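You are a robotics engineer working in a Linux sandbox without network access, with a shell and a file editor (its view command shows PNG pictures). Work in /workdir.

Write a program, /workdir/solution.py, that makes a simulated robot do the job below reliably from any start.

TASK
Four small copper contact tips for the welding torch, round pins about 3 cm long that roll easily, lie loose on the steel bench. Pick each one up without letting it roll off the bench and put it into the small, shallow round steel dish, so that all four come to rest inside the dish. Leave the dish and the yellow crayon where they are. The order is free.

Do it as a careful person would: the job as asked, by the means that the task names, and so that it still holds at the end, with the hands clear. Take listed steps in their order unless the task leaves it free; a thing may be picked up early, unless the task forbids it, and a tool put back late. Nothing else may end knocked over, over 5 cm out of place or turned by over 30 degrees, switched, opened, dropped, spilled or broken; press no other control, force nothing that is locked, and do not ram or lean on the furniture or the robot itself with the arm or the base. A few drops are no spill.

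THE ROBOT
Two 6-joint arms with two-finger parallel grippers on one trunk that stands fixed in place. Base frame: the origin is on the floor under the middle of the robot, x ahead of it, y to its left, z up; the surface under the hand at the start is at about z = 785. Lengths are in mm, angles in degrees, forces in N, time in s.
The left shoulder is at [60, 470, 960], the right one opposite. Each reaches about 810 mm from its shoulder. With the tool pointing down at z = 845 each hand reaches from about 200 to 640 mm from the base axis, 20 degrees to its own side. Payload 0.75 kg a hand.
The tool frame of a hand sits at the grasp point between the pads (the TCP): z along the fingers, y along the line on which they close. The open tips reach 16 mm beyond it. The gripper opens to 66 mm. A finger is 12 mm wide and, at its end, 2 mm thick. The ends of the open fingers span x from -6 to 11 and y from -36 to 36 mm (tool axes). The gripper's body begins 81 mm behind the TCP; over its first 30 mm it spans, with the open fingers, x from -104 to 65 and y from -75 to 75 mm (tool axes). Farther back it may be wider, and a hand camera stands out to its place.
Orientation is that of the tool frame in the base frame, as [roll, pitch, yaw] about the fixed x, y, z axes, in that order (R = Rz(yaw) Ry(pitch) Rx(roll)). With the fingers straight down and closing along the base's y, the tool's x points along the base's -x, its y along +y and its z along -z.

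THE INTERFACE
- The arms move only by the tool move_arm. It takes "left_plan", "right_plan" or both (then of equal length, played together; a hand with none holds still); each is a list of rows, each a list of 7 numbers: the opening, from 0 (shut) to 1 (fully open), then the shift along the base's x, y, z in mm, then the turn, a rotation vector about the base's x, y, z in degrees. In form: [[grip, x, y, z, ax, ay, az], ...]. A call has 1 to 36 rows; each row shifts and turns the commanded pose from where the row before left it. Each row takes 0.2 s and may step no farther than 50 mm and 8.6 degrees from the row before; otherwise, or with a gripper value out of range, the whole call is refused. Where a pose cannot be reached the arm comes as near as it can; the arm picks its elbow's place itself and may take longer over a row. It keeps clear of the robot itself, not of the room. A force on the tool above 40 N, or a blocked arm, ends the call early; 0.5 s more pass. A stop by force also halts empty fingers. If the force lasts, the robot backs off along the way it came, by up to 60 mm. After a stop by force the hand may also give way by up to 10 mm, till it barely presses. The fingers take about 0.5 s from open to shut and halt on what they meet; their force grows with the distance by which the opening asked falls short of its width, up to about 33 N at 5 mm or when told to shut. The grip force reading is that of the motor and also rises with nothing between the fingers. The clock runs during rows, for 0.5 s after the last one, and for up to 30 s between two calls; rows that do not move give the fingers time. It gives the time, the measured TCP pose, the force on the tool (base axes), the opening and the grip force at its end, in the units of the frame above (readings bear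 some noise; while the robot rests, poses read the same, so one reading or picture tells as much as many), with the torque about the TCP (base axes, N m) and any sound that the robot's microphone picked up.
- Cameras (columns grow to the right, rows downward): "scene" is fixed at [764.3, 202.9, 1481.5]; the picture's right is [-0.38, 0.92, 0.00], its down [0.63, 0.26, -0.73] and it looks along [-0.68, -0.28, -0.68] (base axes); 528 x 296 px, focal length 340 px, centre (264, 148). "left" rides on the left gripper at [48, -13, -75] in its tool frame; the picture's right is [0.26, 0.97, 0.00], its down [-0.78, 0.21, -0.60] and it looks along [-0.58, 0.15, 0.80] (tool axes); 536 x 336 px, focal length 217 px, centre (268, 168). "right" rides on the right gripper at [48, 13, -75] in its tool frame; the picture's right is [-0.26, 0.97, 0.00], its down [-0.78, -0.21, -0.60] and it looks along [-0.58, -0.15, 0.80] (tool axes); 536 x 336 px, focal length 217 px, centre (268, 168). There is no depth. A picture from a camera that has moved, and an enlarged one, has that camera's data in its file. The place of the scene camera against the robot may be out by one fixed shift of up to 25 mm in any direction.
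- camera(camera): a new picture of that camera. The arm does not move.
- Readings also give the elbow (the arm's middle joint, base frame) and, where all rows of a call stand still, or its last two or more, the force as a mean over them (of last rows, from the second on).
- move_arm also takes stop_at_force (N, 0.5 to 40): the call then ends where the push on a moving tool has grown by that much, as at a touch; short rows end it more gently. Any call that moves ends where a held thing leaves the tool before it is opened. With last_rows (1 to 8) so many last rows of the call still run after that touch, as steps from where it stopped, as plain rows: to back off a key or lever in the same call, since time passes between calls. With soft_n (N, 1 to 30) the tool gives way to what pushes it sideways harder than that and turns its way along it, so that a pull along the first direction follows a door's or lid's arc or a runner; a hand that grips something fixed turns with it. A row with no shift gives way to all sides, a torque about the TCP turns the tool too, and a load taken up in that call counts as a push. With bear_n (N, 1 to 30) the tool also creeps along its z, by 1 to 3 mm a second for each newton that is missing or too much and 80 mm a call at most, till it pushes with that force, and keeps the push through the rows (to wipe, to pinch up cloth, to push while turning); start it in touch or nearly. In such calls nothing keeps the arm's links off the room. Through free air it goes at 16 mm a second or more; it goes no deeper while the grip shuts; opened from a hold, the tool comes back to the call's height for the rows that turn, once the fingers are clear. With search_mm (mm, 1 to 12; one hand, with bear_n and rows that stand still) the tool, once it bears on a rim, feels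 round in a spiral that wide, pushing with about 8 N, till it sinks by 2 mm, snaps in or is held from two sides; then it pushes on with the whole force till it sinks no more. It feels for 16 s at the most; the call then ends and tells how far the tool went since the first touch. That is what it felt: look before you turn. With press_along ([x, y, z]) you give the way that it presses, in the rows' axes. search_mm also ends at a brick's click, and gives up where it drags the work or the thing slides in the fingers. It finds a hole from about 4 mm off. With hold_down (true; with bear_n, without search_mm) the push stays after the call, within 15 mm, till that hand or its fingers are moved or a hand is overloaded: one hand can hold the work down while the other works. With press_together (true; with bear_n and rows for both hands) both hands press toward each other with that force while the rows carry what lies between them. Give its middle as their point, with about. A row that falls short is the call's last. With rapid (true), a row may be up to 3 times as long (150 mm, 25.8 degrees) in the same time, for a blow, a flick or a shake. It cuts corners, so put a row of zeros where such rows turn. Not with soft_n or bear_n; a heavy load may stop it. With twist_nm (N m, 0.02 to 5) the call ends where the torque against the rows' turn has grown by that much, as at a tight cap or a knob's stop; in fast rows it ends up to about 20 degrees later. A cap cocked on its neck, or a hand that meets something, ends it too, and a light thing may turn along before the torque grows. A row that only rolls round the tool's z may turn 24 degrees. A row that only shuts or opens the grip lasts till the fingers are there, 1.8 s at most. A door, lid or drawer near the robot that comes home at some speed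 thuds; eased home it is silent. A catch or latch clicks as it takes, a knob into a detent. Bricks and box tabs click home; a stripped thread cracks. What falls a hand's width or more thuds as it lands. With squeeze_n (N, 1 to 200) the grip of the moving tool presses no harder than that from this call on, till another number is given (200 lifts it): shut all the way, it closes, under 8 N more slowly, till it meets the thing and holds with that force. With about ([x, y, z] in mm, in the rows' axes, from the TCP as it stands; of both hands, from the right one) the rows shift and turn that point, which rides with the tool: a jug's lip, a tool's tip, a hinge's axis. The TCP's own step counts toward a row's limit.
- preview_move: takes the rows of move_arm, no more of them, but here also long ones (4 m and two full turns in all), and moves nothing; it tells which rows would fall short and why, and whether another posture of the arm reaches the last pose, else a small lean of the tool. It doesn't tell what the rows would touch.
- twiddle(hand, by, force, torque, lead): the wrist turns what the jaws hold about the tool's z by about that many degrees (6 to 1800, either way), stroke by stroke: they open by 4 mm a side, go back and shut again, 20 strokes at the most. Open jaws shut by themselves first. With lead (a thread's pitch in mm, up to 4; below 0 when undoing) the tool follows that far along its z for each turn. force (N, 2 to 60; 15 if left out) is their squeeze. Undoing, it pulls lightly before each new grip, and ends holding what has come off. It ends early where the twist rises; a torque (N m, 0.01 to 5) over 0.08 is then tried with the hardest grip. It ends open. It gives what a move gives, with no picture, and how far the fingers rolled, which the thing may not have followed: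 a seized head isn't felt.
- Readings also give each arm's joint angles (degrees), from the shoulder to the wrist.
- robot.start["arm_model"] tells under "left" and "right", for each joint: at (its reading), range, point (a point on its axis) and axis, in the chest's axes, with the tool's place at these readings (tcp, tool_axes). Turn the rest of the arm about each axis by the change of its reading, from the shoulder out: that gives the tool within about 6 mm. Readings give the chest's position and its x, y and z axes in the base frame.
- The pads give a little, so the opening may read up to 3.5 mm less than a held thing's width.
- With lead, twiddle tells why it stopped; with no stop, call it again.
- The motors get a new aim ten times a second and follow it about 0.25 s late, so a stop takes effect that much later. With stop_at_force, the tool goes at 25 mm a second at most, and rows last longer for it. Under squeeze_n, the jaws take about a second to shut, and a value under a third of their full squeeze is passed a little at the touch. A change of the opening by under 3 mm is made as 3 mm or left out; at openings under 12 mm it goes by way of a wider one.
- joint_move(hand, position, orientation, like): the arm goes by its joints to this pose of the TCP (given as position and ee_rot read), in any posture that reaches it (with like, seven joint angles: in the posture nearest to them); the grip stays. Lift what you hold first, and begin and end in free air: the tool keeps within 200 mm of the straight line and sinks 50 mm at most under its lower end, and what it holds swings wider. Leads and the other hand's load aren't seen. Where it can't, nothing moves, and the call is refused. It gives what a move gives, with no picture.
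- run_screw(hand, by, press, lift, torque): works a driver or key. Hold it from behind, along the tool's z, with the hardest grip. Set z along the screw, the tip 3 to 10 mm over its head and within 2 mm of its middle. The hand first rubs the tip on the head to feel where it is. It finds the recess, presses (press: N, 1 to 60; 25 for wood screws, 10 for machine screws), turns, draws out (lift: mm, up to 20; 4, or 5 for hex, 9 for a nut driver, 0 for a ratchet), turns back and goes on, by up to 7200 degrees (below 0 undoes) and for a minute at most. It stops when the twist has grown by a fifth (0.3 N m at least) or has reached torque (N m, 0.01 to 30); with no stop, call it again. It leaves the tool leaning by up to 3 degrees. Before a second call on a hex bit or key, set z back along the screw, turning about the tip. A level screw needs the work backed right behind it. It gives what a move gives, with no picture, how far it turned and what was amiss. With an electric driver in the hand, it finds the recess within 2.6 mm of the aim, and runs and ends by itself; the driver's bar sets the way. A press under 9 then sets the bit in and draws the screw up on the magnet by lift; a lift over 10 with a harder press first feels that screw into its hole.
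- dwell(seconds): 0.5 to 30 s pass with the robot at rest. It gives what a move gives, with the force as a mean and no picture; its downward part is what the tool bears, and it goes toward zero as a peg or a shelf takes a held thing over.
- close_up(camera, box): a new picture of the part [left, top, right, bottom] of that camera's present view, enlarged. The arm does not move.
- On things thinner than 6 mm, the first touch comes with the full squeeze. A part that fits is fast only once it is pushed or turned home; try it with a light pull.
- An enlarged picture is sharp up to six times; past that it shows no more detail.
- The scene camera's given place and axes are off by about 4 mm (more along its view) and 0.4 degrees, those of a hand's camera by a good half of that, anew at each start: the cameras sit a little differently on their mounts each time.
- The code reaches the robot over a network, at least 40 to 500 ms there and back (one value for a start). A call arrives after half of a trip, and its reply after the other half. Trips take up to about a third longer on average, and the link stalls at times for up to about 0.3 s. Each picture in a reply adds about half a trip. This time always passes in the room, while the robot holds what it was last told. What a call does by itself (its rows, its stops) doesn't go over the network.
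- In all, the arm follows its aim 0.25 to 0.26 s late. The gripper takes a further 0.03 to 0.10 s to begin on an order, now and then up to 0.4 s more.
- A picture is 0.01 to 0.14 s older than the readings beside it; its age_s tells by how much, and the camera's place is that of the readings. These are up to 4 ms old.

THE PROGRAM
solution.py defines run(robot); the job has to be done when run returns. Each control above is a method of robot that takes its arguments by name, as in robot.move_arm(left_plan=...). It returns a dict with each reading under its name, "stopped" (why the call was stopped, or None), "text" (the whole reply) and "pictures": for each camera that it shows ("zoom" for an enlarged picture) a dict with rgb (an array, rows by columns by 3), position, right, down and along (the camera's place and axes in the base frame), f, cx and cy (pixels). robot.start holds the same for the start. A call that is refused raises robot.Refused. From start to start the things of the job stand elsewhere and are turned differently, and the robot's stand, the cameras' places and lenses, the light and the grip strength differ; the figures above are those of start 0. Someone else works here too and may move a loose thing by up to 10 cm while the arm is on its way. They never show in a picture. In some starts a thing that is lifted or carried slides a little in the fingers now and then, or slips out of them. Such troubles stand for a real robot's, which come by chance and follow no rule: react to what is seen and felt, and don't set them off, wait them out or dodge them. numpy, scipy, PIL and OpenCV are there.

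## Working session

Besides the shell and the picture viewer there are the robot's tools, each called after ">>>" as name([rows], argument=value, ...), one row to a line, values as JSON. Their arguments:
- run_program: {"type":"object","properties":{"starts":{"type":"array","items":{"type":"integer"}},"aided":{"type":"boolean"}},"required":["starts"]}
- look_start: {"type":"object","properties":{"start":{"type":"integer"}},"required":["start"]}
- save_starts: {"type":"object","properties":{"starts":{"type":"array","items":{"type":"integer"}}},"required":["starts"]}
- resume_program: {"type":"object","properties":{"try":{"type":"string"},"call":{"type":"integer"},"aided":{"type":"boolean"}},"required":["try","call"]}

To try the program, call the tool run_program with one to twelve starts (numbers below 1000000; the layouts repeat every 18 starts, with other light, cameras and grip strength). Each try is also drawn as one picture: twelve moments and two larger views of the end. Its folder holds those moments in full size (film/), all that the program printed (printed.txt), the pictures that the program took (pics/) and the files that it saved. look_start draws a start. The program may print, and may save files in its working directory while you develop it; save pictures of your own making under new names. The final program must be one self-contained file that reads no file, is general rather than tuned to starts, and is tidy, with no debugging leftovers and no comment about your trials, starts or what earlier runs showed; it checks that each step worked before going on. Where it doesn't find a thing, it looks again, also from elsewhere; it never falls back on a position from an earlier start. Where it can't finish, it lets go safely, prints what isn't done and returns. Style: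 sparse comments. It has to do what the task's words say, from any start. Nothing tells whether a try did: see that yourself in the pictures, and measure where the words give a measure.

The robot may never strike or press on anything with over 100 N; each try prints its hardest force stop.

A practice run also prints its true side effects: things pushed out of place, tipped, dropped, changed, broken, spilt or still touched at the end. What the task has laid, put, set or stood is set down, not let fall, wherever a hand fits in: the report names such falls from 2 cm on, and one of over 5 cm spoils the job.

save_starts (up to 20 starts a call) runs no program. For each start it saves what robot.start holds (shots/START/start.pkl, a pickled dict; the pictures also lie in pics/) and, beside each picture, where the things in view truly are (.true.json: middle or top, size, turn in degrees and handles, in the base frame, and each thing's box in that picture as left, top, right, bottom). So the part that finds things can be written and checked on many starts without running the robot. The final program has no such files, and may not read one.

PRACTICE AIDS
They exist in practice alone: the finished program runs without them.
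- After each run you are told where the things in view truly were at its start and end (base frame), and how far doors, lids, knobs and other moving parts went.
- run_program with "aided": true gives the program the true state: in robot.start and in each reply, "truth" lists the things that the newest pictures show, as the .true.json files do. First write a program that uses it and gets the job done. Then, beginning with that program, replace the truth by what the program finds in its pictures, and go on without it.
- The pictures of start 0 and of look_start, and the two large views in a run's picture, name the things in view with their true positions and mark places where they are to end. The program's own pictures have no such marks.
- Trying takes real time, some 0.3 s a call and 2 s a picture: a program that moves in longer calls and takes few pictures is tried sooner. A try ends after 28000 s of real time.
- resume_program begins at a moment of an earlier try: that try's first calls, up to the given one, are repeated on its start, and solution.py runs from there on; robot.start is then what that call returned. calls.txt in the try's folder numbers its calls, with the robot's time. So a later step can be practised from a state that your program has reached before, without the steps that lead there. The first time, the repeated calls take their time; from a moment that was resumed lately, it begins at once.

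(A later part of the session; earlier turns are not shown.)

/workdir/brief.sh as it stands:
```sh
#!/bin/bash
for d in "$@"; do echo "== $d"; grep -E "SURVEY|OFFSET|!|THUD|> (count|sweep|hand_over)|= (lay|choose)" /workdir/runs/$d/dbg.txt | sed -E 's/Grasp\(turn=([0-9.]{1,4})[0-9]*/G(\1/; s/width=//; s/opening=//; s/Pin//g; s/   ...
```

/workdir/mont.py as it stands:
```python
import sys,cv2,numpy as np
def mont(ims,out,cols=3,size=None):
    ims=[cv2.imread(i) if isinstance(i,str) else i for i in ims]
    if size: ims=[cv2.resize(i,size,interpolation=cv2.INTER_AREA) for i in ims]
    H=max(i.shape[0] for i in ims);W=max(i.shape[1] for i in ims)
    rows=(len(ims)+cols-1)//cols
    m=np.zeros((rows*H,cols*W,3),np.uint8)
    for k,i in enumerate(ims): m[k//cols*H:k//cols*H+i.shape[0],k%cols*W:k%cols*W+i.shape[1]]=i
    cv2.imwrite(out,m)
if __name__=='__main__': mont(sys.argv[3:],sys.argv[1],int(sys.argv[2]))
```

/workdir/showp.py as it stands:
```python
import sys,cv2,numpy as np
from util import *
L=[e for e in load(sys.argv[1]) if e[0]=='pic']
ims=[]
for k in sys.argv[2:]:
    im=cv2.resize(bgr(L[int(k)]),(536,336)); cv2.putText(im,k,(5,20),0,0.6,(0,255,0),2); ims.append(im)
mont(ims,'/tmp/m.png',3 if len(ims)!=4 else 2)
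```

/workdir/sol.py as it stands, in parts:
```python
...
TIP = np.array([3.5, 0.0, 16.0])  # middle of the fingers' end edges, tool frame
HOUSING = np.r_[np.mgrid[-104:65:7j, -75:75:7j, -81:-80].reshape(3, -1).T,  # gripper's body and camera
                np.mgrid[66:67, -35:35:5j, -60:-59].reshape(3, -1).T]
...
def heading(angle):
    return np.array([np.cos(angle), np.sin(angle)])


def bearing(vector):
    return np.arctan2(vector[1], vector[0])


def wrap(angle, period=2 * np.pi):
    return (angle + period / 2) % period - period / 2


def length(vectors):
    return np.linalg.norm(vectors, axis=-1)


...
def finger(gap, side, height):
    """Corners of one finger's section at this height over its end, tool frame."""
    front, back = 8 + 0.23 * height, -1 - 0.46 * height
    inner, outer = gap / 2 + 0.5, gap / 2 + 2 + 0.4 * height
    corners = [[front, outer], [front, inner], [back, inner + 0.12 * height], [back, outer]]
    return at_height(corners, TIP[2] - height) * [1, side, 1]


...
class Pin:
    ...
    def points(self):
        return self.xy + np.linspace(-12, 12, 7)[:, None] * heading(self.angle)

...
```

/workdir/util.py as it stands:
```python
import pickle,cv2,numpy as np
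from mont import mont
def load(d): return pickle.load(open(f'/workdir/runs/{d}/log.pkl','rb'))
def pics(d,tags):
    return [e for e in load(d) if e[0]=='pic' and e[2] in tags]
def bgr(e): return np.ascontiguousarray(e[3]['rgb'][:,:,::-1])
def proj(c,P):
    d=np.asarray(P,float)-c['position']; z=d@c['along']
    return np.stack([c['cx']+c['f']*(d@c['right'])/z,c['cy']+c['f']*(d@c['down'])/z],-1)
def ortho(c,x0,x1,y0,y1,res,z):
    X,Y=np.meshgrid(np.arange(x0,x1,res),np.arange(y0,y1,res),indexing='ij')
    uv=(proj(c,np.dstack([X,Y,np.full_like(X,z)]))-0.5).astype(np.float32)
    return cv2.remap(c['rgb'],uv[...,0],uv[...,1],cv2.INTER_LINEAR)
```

```bash
cd /workdir && ./brief.sh 009_start25 009_start30; grep -n -E "pic |> (transfer|count|sweep|survey)|find_pins \[P|find_dish" runs/009_start30/dbg.txt | tail -42 | cut -c1-200
```

```text
== 009_start25
 SURVEY [320. 13.8] loose [([ 409.4 -336.1] 245 s0.73),([336.4 192.9] 290 s0.68),([ 335.7 -143.4] 66 s0.66),([380.4 120.1] 354 s0.61)] in []
 = choose_grasp [G(3.14, lean=0, 7.2, 24.2),162.77] [-0.2 7.9] h 55.3 e 0.0; [1.4 5.5] h 15.2 e 0.0; [2.4 2. ] h 0.1 e 0.2; [1.8 1.6] h 0.1 e 0.5; ! INJECTED DROP
 ! carry Dropped('a tip slipped from the fingers')
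 ! deliver Dropped('a tip slipped from the fingers')
 SURVEY [338.8 18.8] loose [([ 412.8 -256.7] 249 s0.77),([355.1 198. ] 290 s0.69),([ 354.4 -138.3] 66 s0.66),([399.2 125.2] 353 s0.61)] in []
 = choose_grasp [G(3.14, lean=0, 7.2, 24.2),93.13] [2.2 4. ] h 52.3 e 0.5; [1.4 3.8] h 15.7 e 0.5; [3.2 0.9] h 0.1 e 0.1; [3.1 0.3] h -0.0 e 0.1; [ 3. -0.1] h -0.1 e 0.3; [2.7 1. ] h -0.2 e 0.3; = lay True
 = choose_grasp [G(0.0, lean=0, 7.2, 24.2),47.15] [-0.8 5.3] h 53.4 e 0.3; [-1. 4.2] h 15.5 e 0.3; [1.6 1.6] h 0.3 e -0.5; ! INJECTED DROP
 ! carry Dropped('a tip slipped from the fingers')
 ! deliver Dropped('a tip slipped from the fingers')
 SURVEY [337.5 22.5] loose [([353.6 202. ] 290 s0.69),([397.7 129.4] 354 s0.61)] in [([ 19.3 -12.2] 58 s0.79),([-11.4 -12. ] 252 s0.37)]
 = choose_grasp [G(0.0, lean=0, 7.2, 24.2),24.74] [ 1.1 -0.3] h 51.9 e 0.0; [0.7 0.4] h 15.6 e 0.0; [ 1.3 -0.3] h -0.1 e 0.5; = lay True
 = choose_grasp [G(0.0, lean=0, 7.2, 24.2),9.81] [ 1. -5.4] h 49.6 e 0.5; [-1.2 -0.9] h 17.9 e 0.5; [-0.5 -1. ] h -0.1 e 0.9; ! INJECTED DROP
 ! carry Dropped('a tip slipped from the fingers')
 ! deliver Dropped('a tip slipped from the fingers')
 SURVEY [338.8 20. ] loose [([374.1 96.6] 340 s0.46)] in [([ 20.2 -12.1] 58 s0.81),([16.2 19.4] 306 s0.64),([-10.4 -11.9] 252 s0.37)]
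 = choose_grasp [G(1.57, lean=-20, 28.0, 45.0),7.20] [-24.3 3.8] h 52.6 e 0.9; [-5.8 0.3] h 16.7 e 0.9; [2.3 2.3] h 1.4 e 0.9; = lay True
 SURVEY [331.2 17.5] loose [] in [([-19.7 9.2] 209 s0.79),([ 19.8 -12.2] 58 s0.78),([15.3 19.7] 124 s0.62),([ -6.5 -10.2] 245 s0.55)]
== 009_start30
 SURVEY [322.5 -68.4] loose [([ 422.8 -244.3] 47 s0.79),([ 484.6 -108.4] 84 s0.79),([395.7 88.9] 261 s0.76),([407. 219.1] 87 s0.73)] in []
 = choose_grasp [G(0.0, lean=0, 7.2, 24.2),62.25] [1.8 9.8] h 50.4 e 0.0; [2.2 1.8] h 17.3 e 0.0; [2.1 1.9] h 0.2 e -0.4; ! INJECTED DROP
 ! carry Dropped('a tip slipped from the fingers')
 ! deliver Dropped('a tip slipped from the fingers')
 SURVEY [410. -73.5] loose [([391.7 93.7] 260 s0.76),([ 480.8 -103.6] 83 s0.73),([403. 223.7] 87 s0.72),([ 398.5 -194.1] 47 s0.70)] in []
 = choose_grasp [G(0.0, lean=0, 7.2, 24.2),49.0] [-0.6 -1.2] h 53.7 e 0.0; [-2.1 -1.5] h 15.6 e 0.0; [0.4 1.5] h -0.0 e -0.7; = lay True
 = choose_grasp [G(3.14, lean=0, 7.2, 24.2),29.76] [-0.6 -2. ] h 55.0 e -0.7; [-0.3 0.3] h 13.8 e -0.7; [-0.4 0.9] h -0.0 e -0.3; ! INJECTED DROP
 ! carry Dropped('a tip slipped from the fingers')
 ! deliver Dropped('a tip slipped from the fingers')
 SURVEY [406.2 -70.5] loose [([437.9 24.7] 303 s0.80),([ 477.7 -101.9] 83 s0.75),([ 395.6 -192.3] 47 s0.70)] in [([-14.9 -9.6] 300 s0.90)]
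 = choose_grasp [G(0.0, lean=26, 7.2, 17.2),3.43] [24. 0.5] h 54.7 e -0.3; = choose_grasp [G(0.0, lean=26, 7.2, 17.2),-0.99] [24. 1.1] h 53.4 e -0.3; [ 4.6 -0.3] h 17.3 e -0.3; [-1.9 -0. ] h 2.3 e 0.4; = lay True
 ! approach Setback('a tip is no longer where it was seen')
 ! line_up Setback('a tip is no longer where it was seen')
 ! pick Setback('a tip is no longer where it was seen')
 SURVEY [402.5 -68.6] loose [([ 475.9 -101.1] 83 s0.74),([ 393.8 -191.6] 47 s0.70)] in [([-13.5 -10. ] 301 s0.90),([24.8 15.7] 305 s0.89)]
 = choose_grasp [G(0.0, lean=0, 7.2, 24.2),10.60] [2. 8.] h 51.1 e -0.4; [1.3 4.9] h 16.5 e -0.4; [1.3 1.5] h 0.1 e -0.6; ! INJECTED DROP
 ! carry Dropped('a tip slipped from the fingers')
 ! deliver Dropped('a tip slipped from the fingers')
 SURVEY [408.8 -71.5] loose [([ 441.1 -177.5] 86 s0.78),([ 481.2 -104. ] 83 s0.75)] in [([-14.4 -10. ] 302 s0.90),([23.8 15.7] 305 s0.89)]
 = choose_grasp [G(3.14, lean=0, 7.2, 24.2),15.66] [-2.1 -6.8] h 59.1 e -0.6; [-6.7 -3.4] h 14.6 e -0.6; [1.8 0.6] h -0.0 e -2.1; > hand_over
 = lay True
 = choose_grasp [G(3.14, lean=0, 7.2, 24.2),27.73] [1.4 0.1] h 53.3 e 0.4; [-1.5 1.4] h 14.9 e 0.4; [-0.7 -0.7] h -0.1 e -0.8; = lay True
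 ! approach Setback('a tip is no longer where it was seen')
 ! line_up Setback('a tip is no longer where it was seen')
 ! pick Setback('a tip is no longer where it was seen')
 SURVEY [405. -60.9] loose [] in [([-5.3 23.5] 124 s0.95),([-14.4 -10.8] 302 s0.90),([23.9 15. ] 305 s0.89),([ 6.6 21.6] 17 s0.29)]
632:    pic 117 {'camera': 'right', 'box': [173, 80, 351, 192]}
633:    = find_pins [Pin([ 438.4 -174.8] 89 s0.78)]
667: > transfer
674:     pic 118 {'camera': 'left'}
676:     = find_dish [406.2 -67.5]
677:     pic 119 {'camera': 'left', 'box': [149, 0, 417, 168]}
678:     = find_pins [Pin([330.7  55.5] 238 s0.86)]
684:    pic 120 {'camera': 'left'}
687:     pic 121 {'camera': 'left', 'box': [134, 19, 402, 187]}
688:     = find_pins [Pin([329.9  57. ] 238 s0.87)]
691:    pic 122 {'camera': 'scene'}
692:    = find_dish [406.  -68.8]
696:    pic 123 {'camera': 'left', 'box': [164, 54, 379, 188]}
697:    = find_pins [Pin([329.2  56.6] 238 s0.75)]
715:    pic 124 {'camera': 'left', 'box': [179, 75, 358, 187]}
716:    = find_pins [Pin([329.2  56.7] 238 s0.70)]
728:    pic 125 {'camera': 'left'}
729:    = find_dish [405.7 -67.1]
755: > transfer
762:     pic 126 {'camera': 'right'}
764:     pic 127 {'camera': 'right', 'box': [120, 0, 388, 168]}
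767:     pic 128 {'camera': 'right'}
769:     pic 129 {'camera': 'right', 'box': [67, 0, 402, 210]}
776: > survey
780:  pic 130 {'camera': 'scene'}
781:  = find_dish [406.2 -58.4]
782:  pic 131 {'camera': 'scene', 'box': [178, 183, 329, 267]}
783:  = find_dish [405.  -60.9]
784:  = find_pins [Pin([399.7 -37.4] 124 s0.95),Pin([390.6 -71.6] 302 s0.90),Pin([428.9 -45.9] 305 s0.89),Pin([411.6 -39.3] 17 s0.29)]
785:  pic 132 {'camera': 'scene', 'box': [0, 132, 176, 230]}
787:  pic 133 {'camera': 'scene', 'box': [0, 197, 176, 296]}
789:  pic 134 {'camera': 'scene', 'box': [117, 66, 293, 164]}
791:  pic 135 {'camera': 'scene', 'box': [117, 132, 293, 230]}
793:  pic 136 {'camera': 'scene', 'box': [117, 197, 293, 296]}
794:  = find_pins [Pin([477.7 -94.6] 83 s0.73)]
795:  pic 137 {'camera': 'scene', 'box': [235, 66, 411, 164]}
797:  pic 138 {'camera': 'scene', 'box': [235, 132, 411, 230]}
799:  pic 139 {'camera': 'scene', 'box': [235, 197, 411, 296]}
800:  = find_pins [Pin([477.7 -94.7] 83 s0.74)]
801:  pic 140 {'camera': 'scene', 'box': [352, 66, 528, 164]}
803:  pic 141 {'camera': 'scene', 'box': [352, 132, 528, 230]}
805:  pic 142 {'camera': 'scene', 'box': [352, 197, 528, 296]}
```

View /workdir/runs/009_start30/film.png

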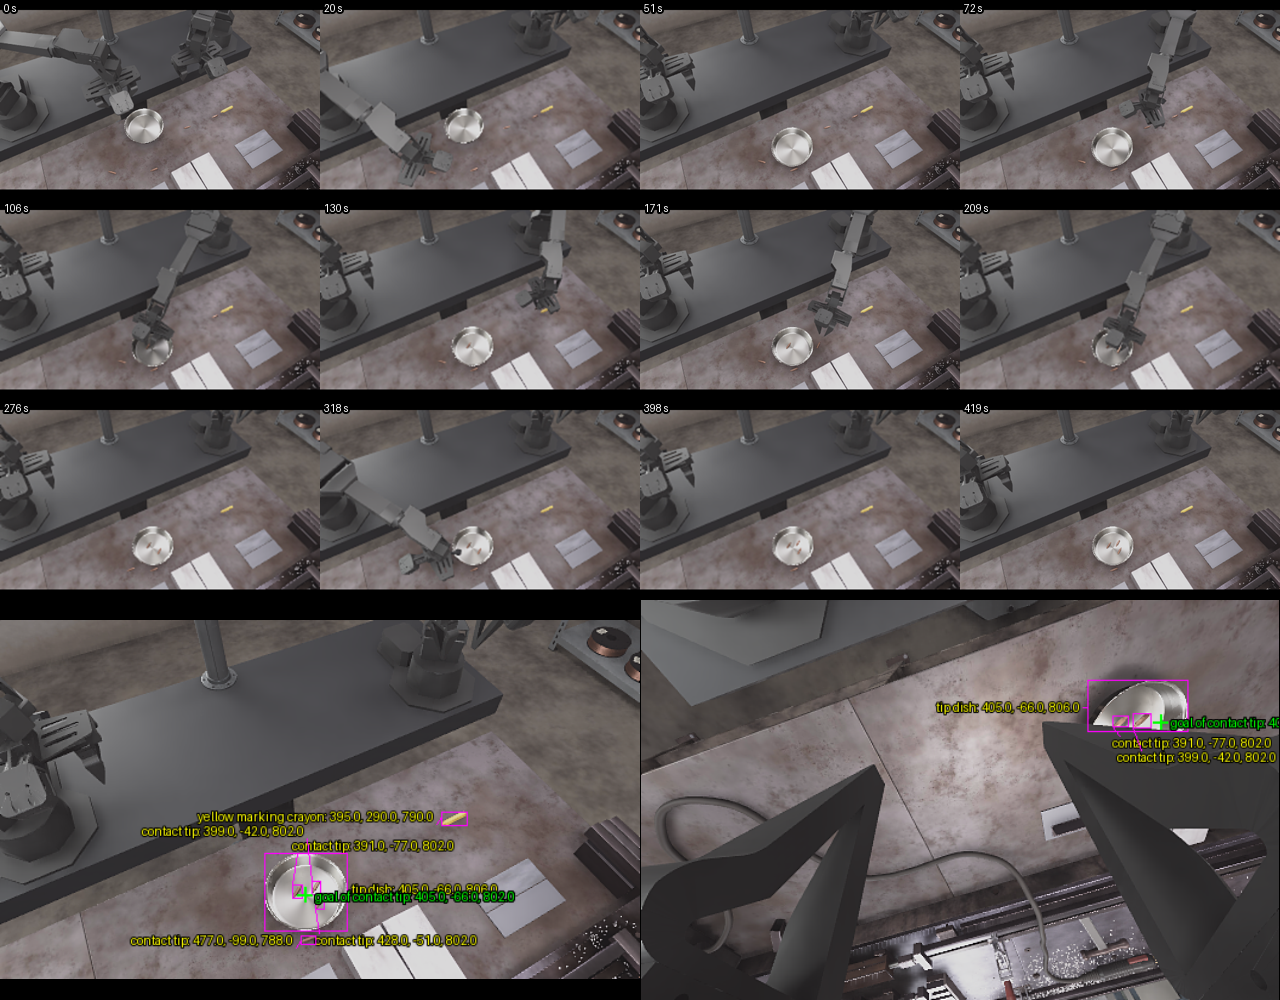

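```bash
cd /workdir && python3 showp.py 009_start30 126 127 129 131 136 139; python3 - <<'E'
import sys; sys.path.insert(0,'/workdir')
from util import *
np.set_printoptions(precision=2,suppress=True)
s=load('009_start30')[0][1]
for k,v in s['arm_model']['right'].items(): print(k,np.array(v).tolist() if k in('range','at') else np.array(v).round(2).tolist())
E
```

```text
at [51.41, 13.91, 0.0, 74.93, -0.11, 91.77, 51.25]
range [[-175.0, 175.0], [-104.0, 70.0], [0.0, 0.0], [2.0, 178.0], [-175.0, 175.0], [-105.0, 126.0], [-175.0, 175.0]]
point [[60.0, -470.0, -48.0], [60.0, -470.0, 0.0], [60.0, -470.0, 0.0], [141.0, -368.4, 276.9], [265.8, -212.1, 280.9], [328.1, -134.0, 282.9], [327.6, -135.0, 178.2]]
axis [[0.0, 0.0, 1.0], [-0.78, 0.62, 0.0], [0.0, 0.0, 0.0], [-0.78, 0.62, 0.0], [0.62, 0.78, 0.02], [-0.78, 0.62, -0.0], [-0.01, -0.01, -1.0]]Traceback (most recent call last):
  File "<stdin>", line 5, in <module>
numpy._core._exceptions._UFuncOutputCastingError: Cannot cast ufunc 'multiply' output from dtype('float64') to dtype('bool') with casting rule 'same_kind'
```

View /tmp/m.png

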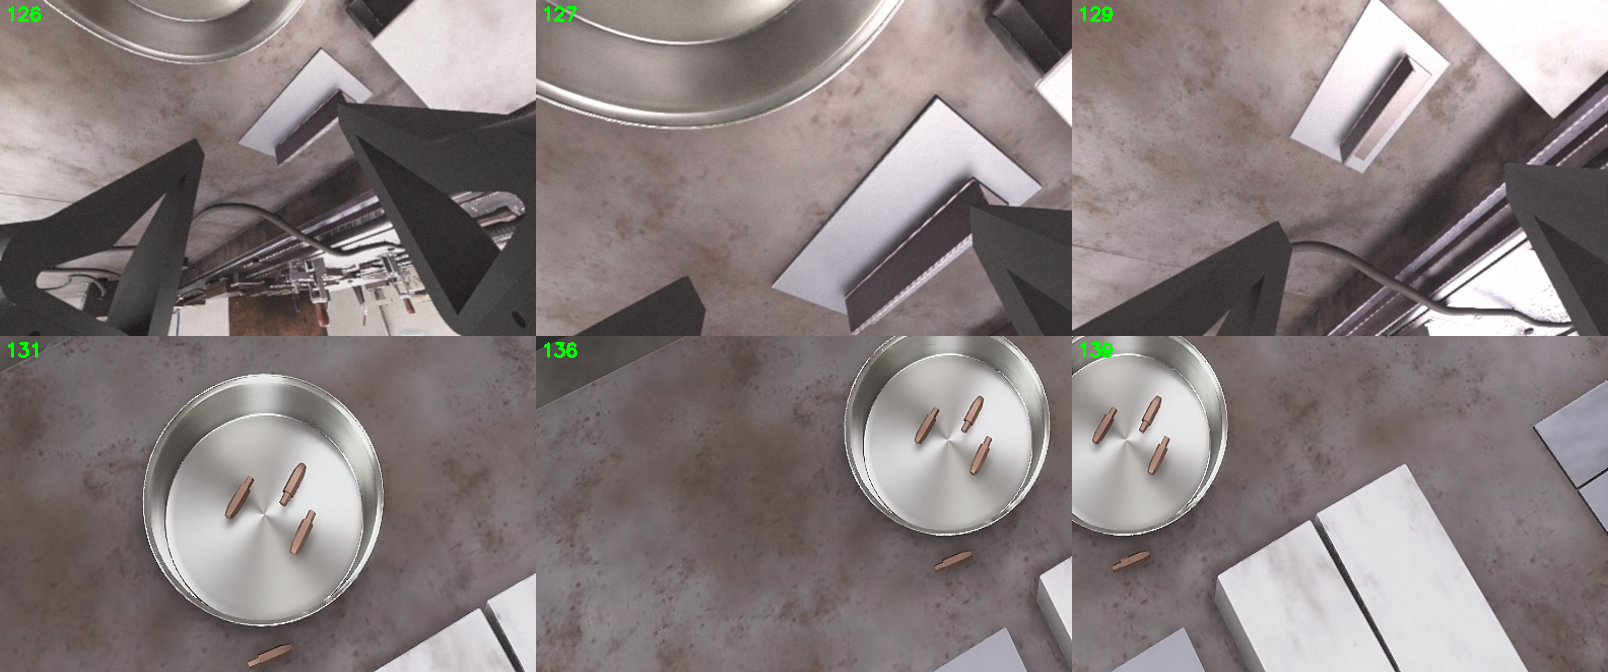

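```bash
cd /workdir && cat > fam.py <<'E'
import numpy as np, itertools, sys
from sol import *
rng=np.random.default_rng(0)
def rot(yaw,lean,roll): return Rotation.from_euler("yxz",[-np.radians(lean),np.radians(roll),yaw]).as_matrix()@np.diag([-1.,1,-1])
def fpts(op):
    c=np.array([finger(op,s,h) for h in range(0,70,5) for s in (-1,1)])
    return np.linspace(c,np.roll(c,1,axis=1),4).reshape(-1,3)-TIP
G=[]
for q,mis,lean,roll in itertools.product(range(4),(0,-20,20,-40,40),(0,8,-8,14,-14,20,-20,26,-26,32),(0,-10,10,-20,20,-28,28)):
    if q%2 and (mis or abs(roll)>10): continue
    op=38 if q%2 else 17.2+24*abs(np.sin(np.radians(mis)))
    R=rot(q*np.pi/2+np.radians(mis),lean,roll)
    F=fpts(op)@R.T; lift=-F[:,2].min(); F[:,2]+=lift
    H=(HOUSING-TIP)@R.T+[0,0,lift]
    cam=(np.array([48,0,-75])-TIP)@R.T+[0,0,lift]
    G.append((q,mis,lean,roll,R,F,H,cam))
print(len(G))
res=[]
for n in range(250):
    dish=rng.uniform([300,-130],[450,110]); D=rng.uniform(72,95); b=rng.uniform(-np.pi,np.pi); pin=dish+D*heading(b); ang=rng.uniform(0,np.pi)
    if not 250<pin[0]<505: continue
    P=Pin(pin,ang).points()
    if length(P-dish).min()<64: continue
    Z=Rotation.from_euler('z',ang).as_matrix(); out=[]
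    for q,mis,lean,roll,R,F,H,cam in G:
        ok=False
        for sy in (470,-470):
            sh=np.array([60,sy,960]); st=length(np.r_[pin,785]-216*(Z@R)[:,2]-sh)
            tw=abs(wrap(ang+q*np.pi/2+np.radians(mis)-bearing(pin-sh[:2])))
            ok|= st<580 and tw<np.radians(155)
        if not ok: continue
        pts=np.r_[F,H-[0,0,5]]@Z.T; h=pts[:,2]
        wall=np.interp(h,[0,13.5,41],[59,62,75]); be=length(pts[:,:2]+pin-dish)-wall; ab=h-43
        room=np.where(ab>0,np.hypot(np.maximum(be,0),ab),be).min()
        c=Z@cam; vis=length(P+(pin+c[:2]-P)*38/(c[2]-3.6)-dish).min()-4-74
        out.append((q,mis,lean,roll,room,vis,H[:,2].min()))
    res.append((D,np.array(out).reshape(-1,7)))
def rep(name,f):
    r=np.array([(D,max(o[f(o)&(o[:,5]>2),4],default=-50)) for D,o in res])
    print(f'{name:42s}',*[np.percentile(r[(r[:,0]>=a)&(r[:,0]<a+8),1],[5,25,50]).round(0) for a in (72,80,88)])
for low in (52,40,28):
    rep(f'lean only low>{low}',lambda o:(o[:,1]==0)&(o[:,3]==0)&(o[:,6]>low))
    rep(f'lean+mis low>{low}',lambda o:(o[:,3]==0)&(o[:,6]>low))
    rep(f'lean+roll20 low>{low}',lambda o:(o[:,1]==0)&(abs(o[:,3])<=20)&(o[:,6]>low))
    rep(f'lean+roll28 low>{low}',lambda o:(o[:,1]==0)&(o[:,6]>low))
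    rep(f'across only lean+roll28 low>{low}',lambda o:(o[:,1]==0)&(o[:,6]>low)&(o[:,0]%2==0))
    rep(f'all low>{low}',lambda o:(o[:,6]>low))
E
python3 fam.py
```

```text
760
lean only low>52                           [-28. -23. -17.] [-30. -14.  -8.] [-22.  -3.   4.]
lean+mis low>52                            [-26. -15. -11.] [-22.  -7.  -4.] [-11.   5.  12.]
lean+roll20 low>52                         [-20. -16. -13.] [-14.  -7.  -5.] [-8.  3.  7.]
lean+roll28 low>52                         [-20. -15. -11.] [-14.  -7.  -3.] [-5.  4.  8.]
across only lean+roll28 low>52             [-20. -16. -11.] [-16.  -7.  -3.] [-5.  3.  7.]
all low>52                                 [-13. -10.  -8.] [-11.  -3.  -1.] [ 1.  8. 13.]
lean only low>40                           [-26. -17. -10.] [-20.  -7.  -0.] [-19.   1.  11.]
lean+mis low>40                            [-21.  -9.  -4.] [-19.   3.   5.] [-4. 15. 18.]
lean+roll20 low>40                         [-17. -11.  -7.] [-10.  -1.   1.] [-1.  7. 13.]
lean+roll28 low>40                         [-17.  -9.  -6.] [-9. -0.  2.] [ 2.  8. 13.]
across only lean+roll28 low>40             [-17.  -9.  -6.] [-9. -0.  1.] [ 2.  8. 10.]
all low>40                                 [-9. -6. -3.] [-4.  3.  5.] [ 7. 15. 18.]
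lean only low>28                           [-25. -13.  -6.] [-18.  -5.   3.] [-18.   2.  13.]
lean+mis low>28                            [-18.  -6.  -0.] [-15.   6.   9.] [-4. 16. 19.]
lean+roll20 low>28                         [-12.  -9.  -3.] [-9.  1.  5.] [-1. 10. 16.]
lean+roll28 low>28                         [-10.  -7.  -3.] [-4.  3.  5.] [ 5. 11. 16.]
across only lean+roll28 low>28             [-10.  -7.  -5.] [-4.  1.  4.] [ 5. 10. 12.]
all low>28                                 [-7. -2.  1.] [ 1.  7. 10.] [11. 17. 20.]
```

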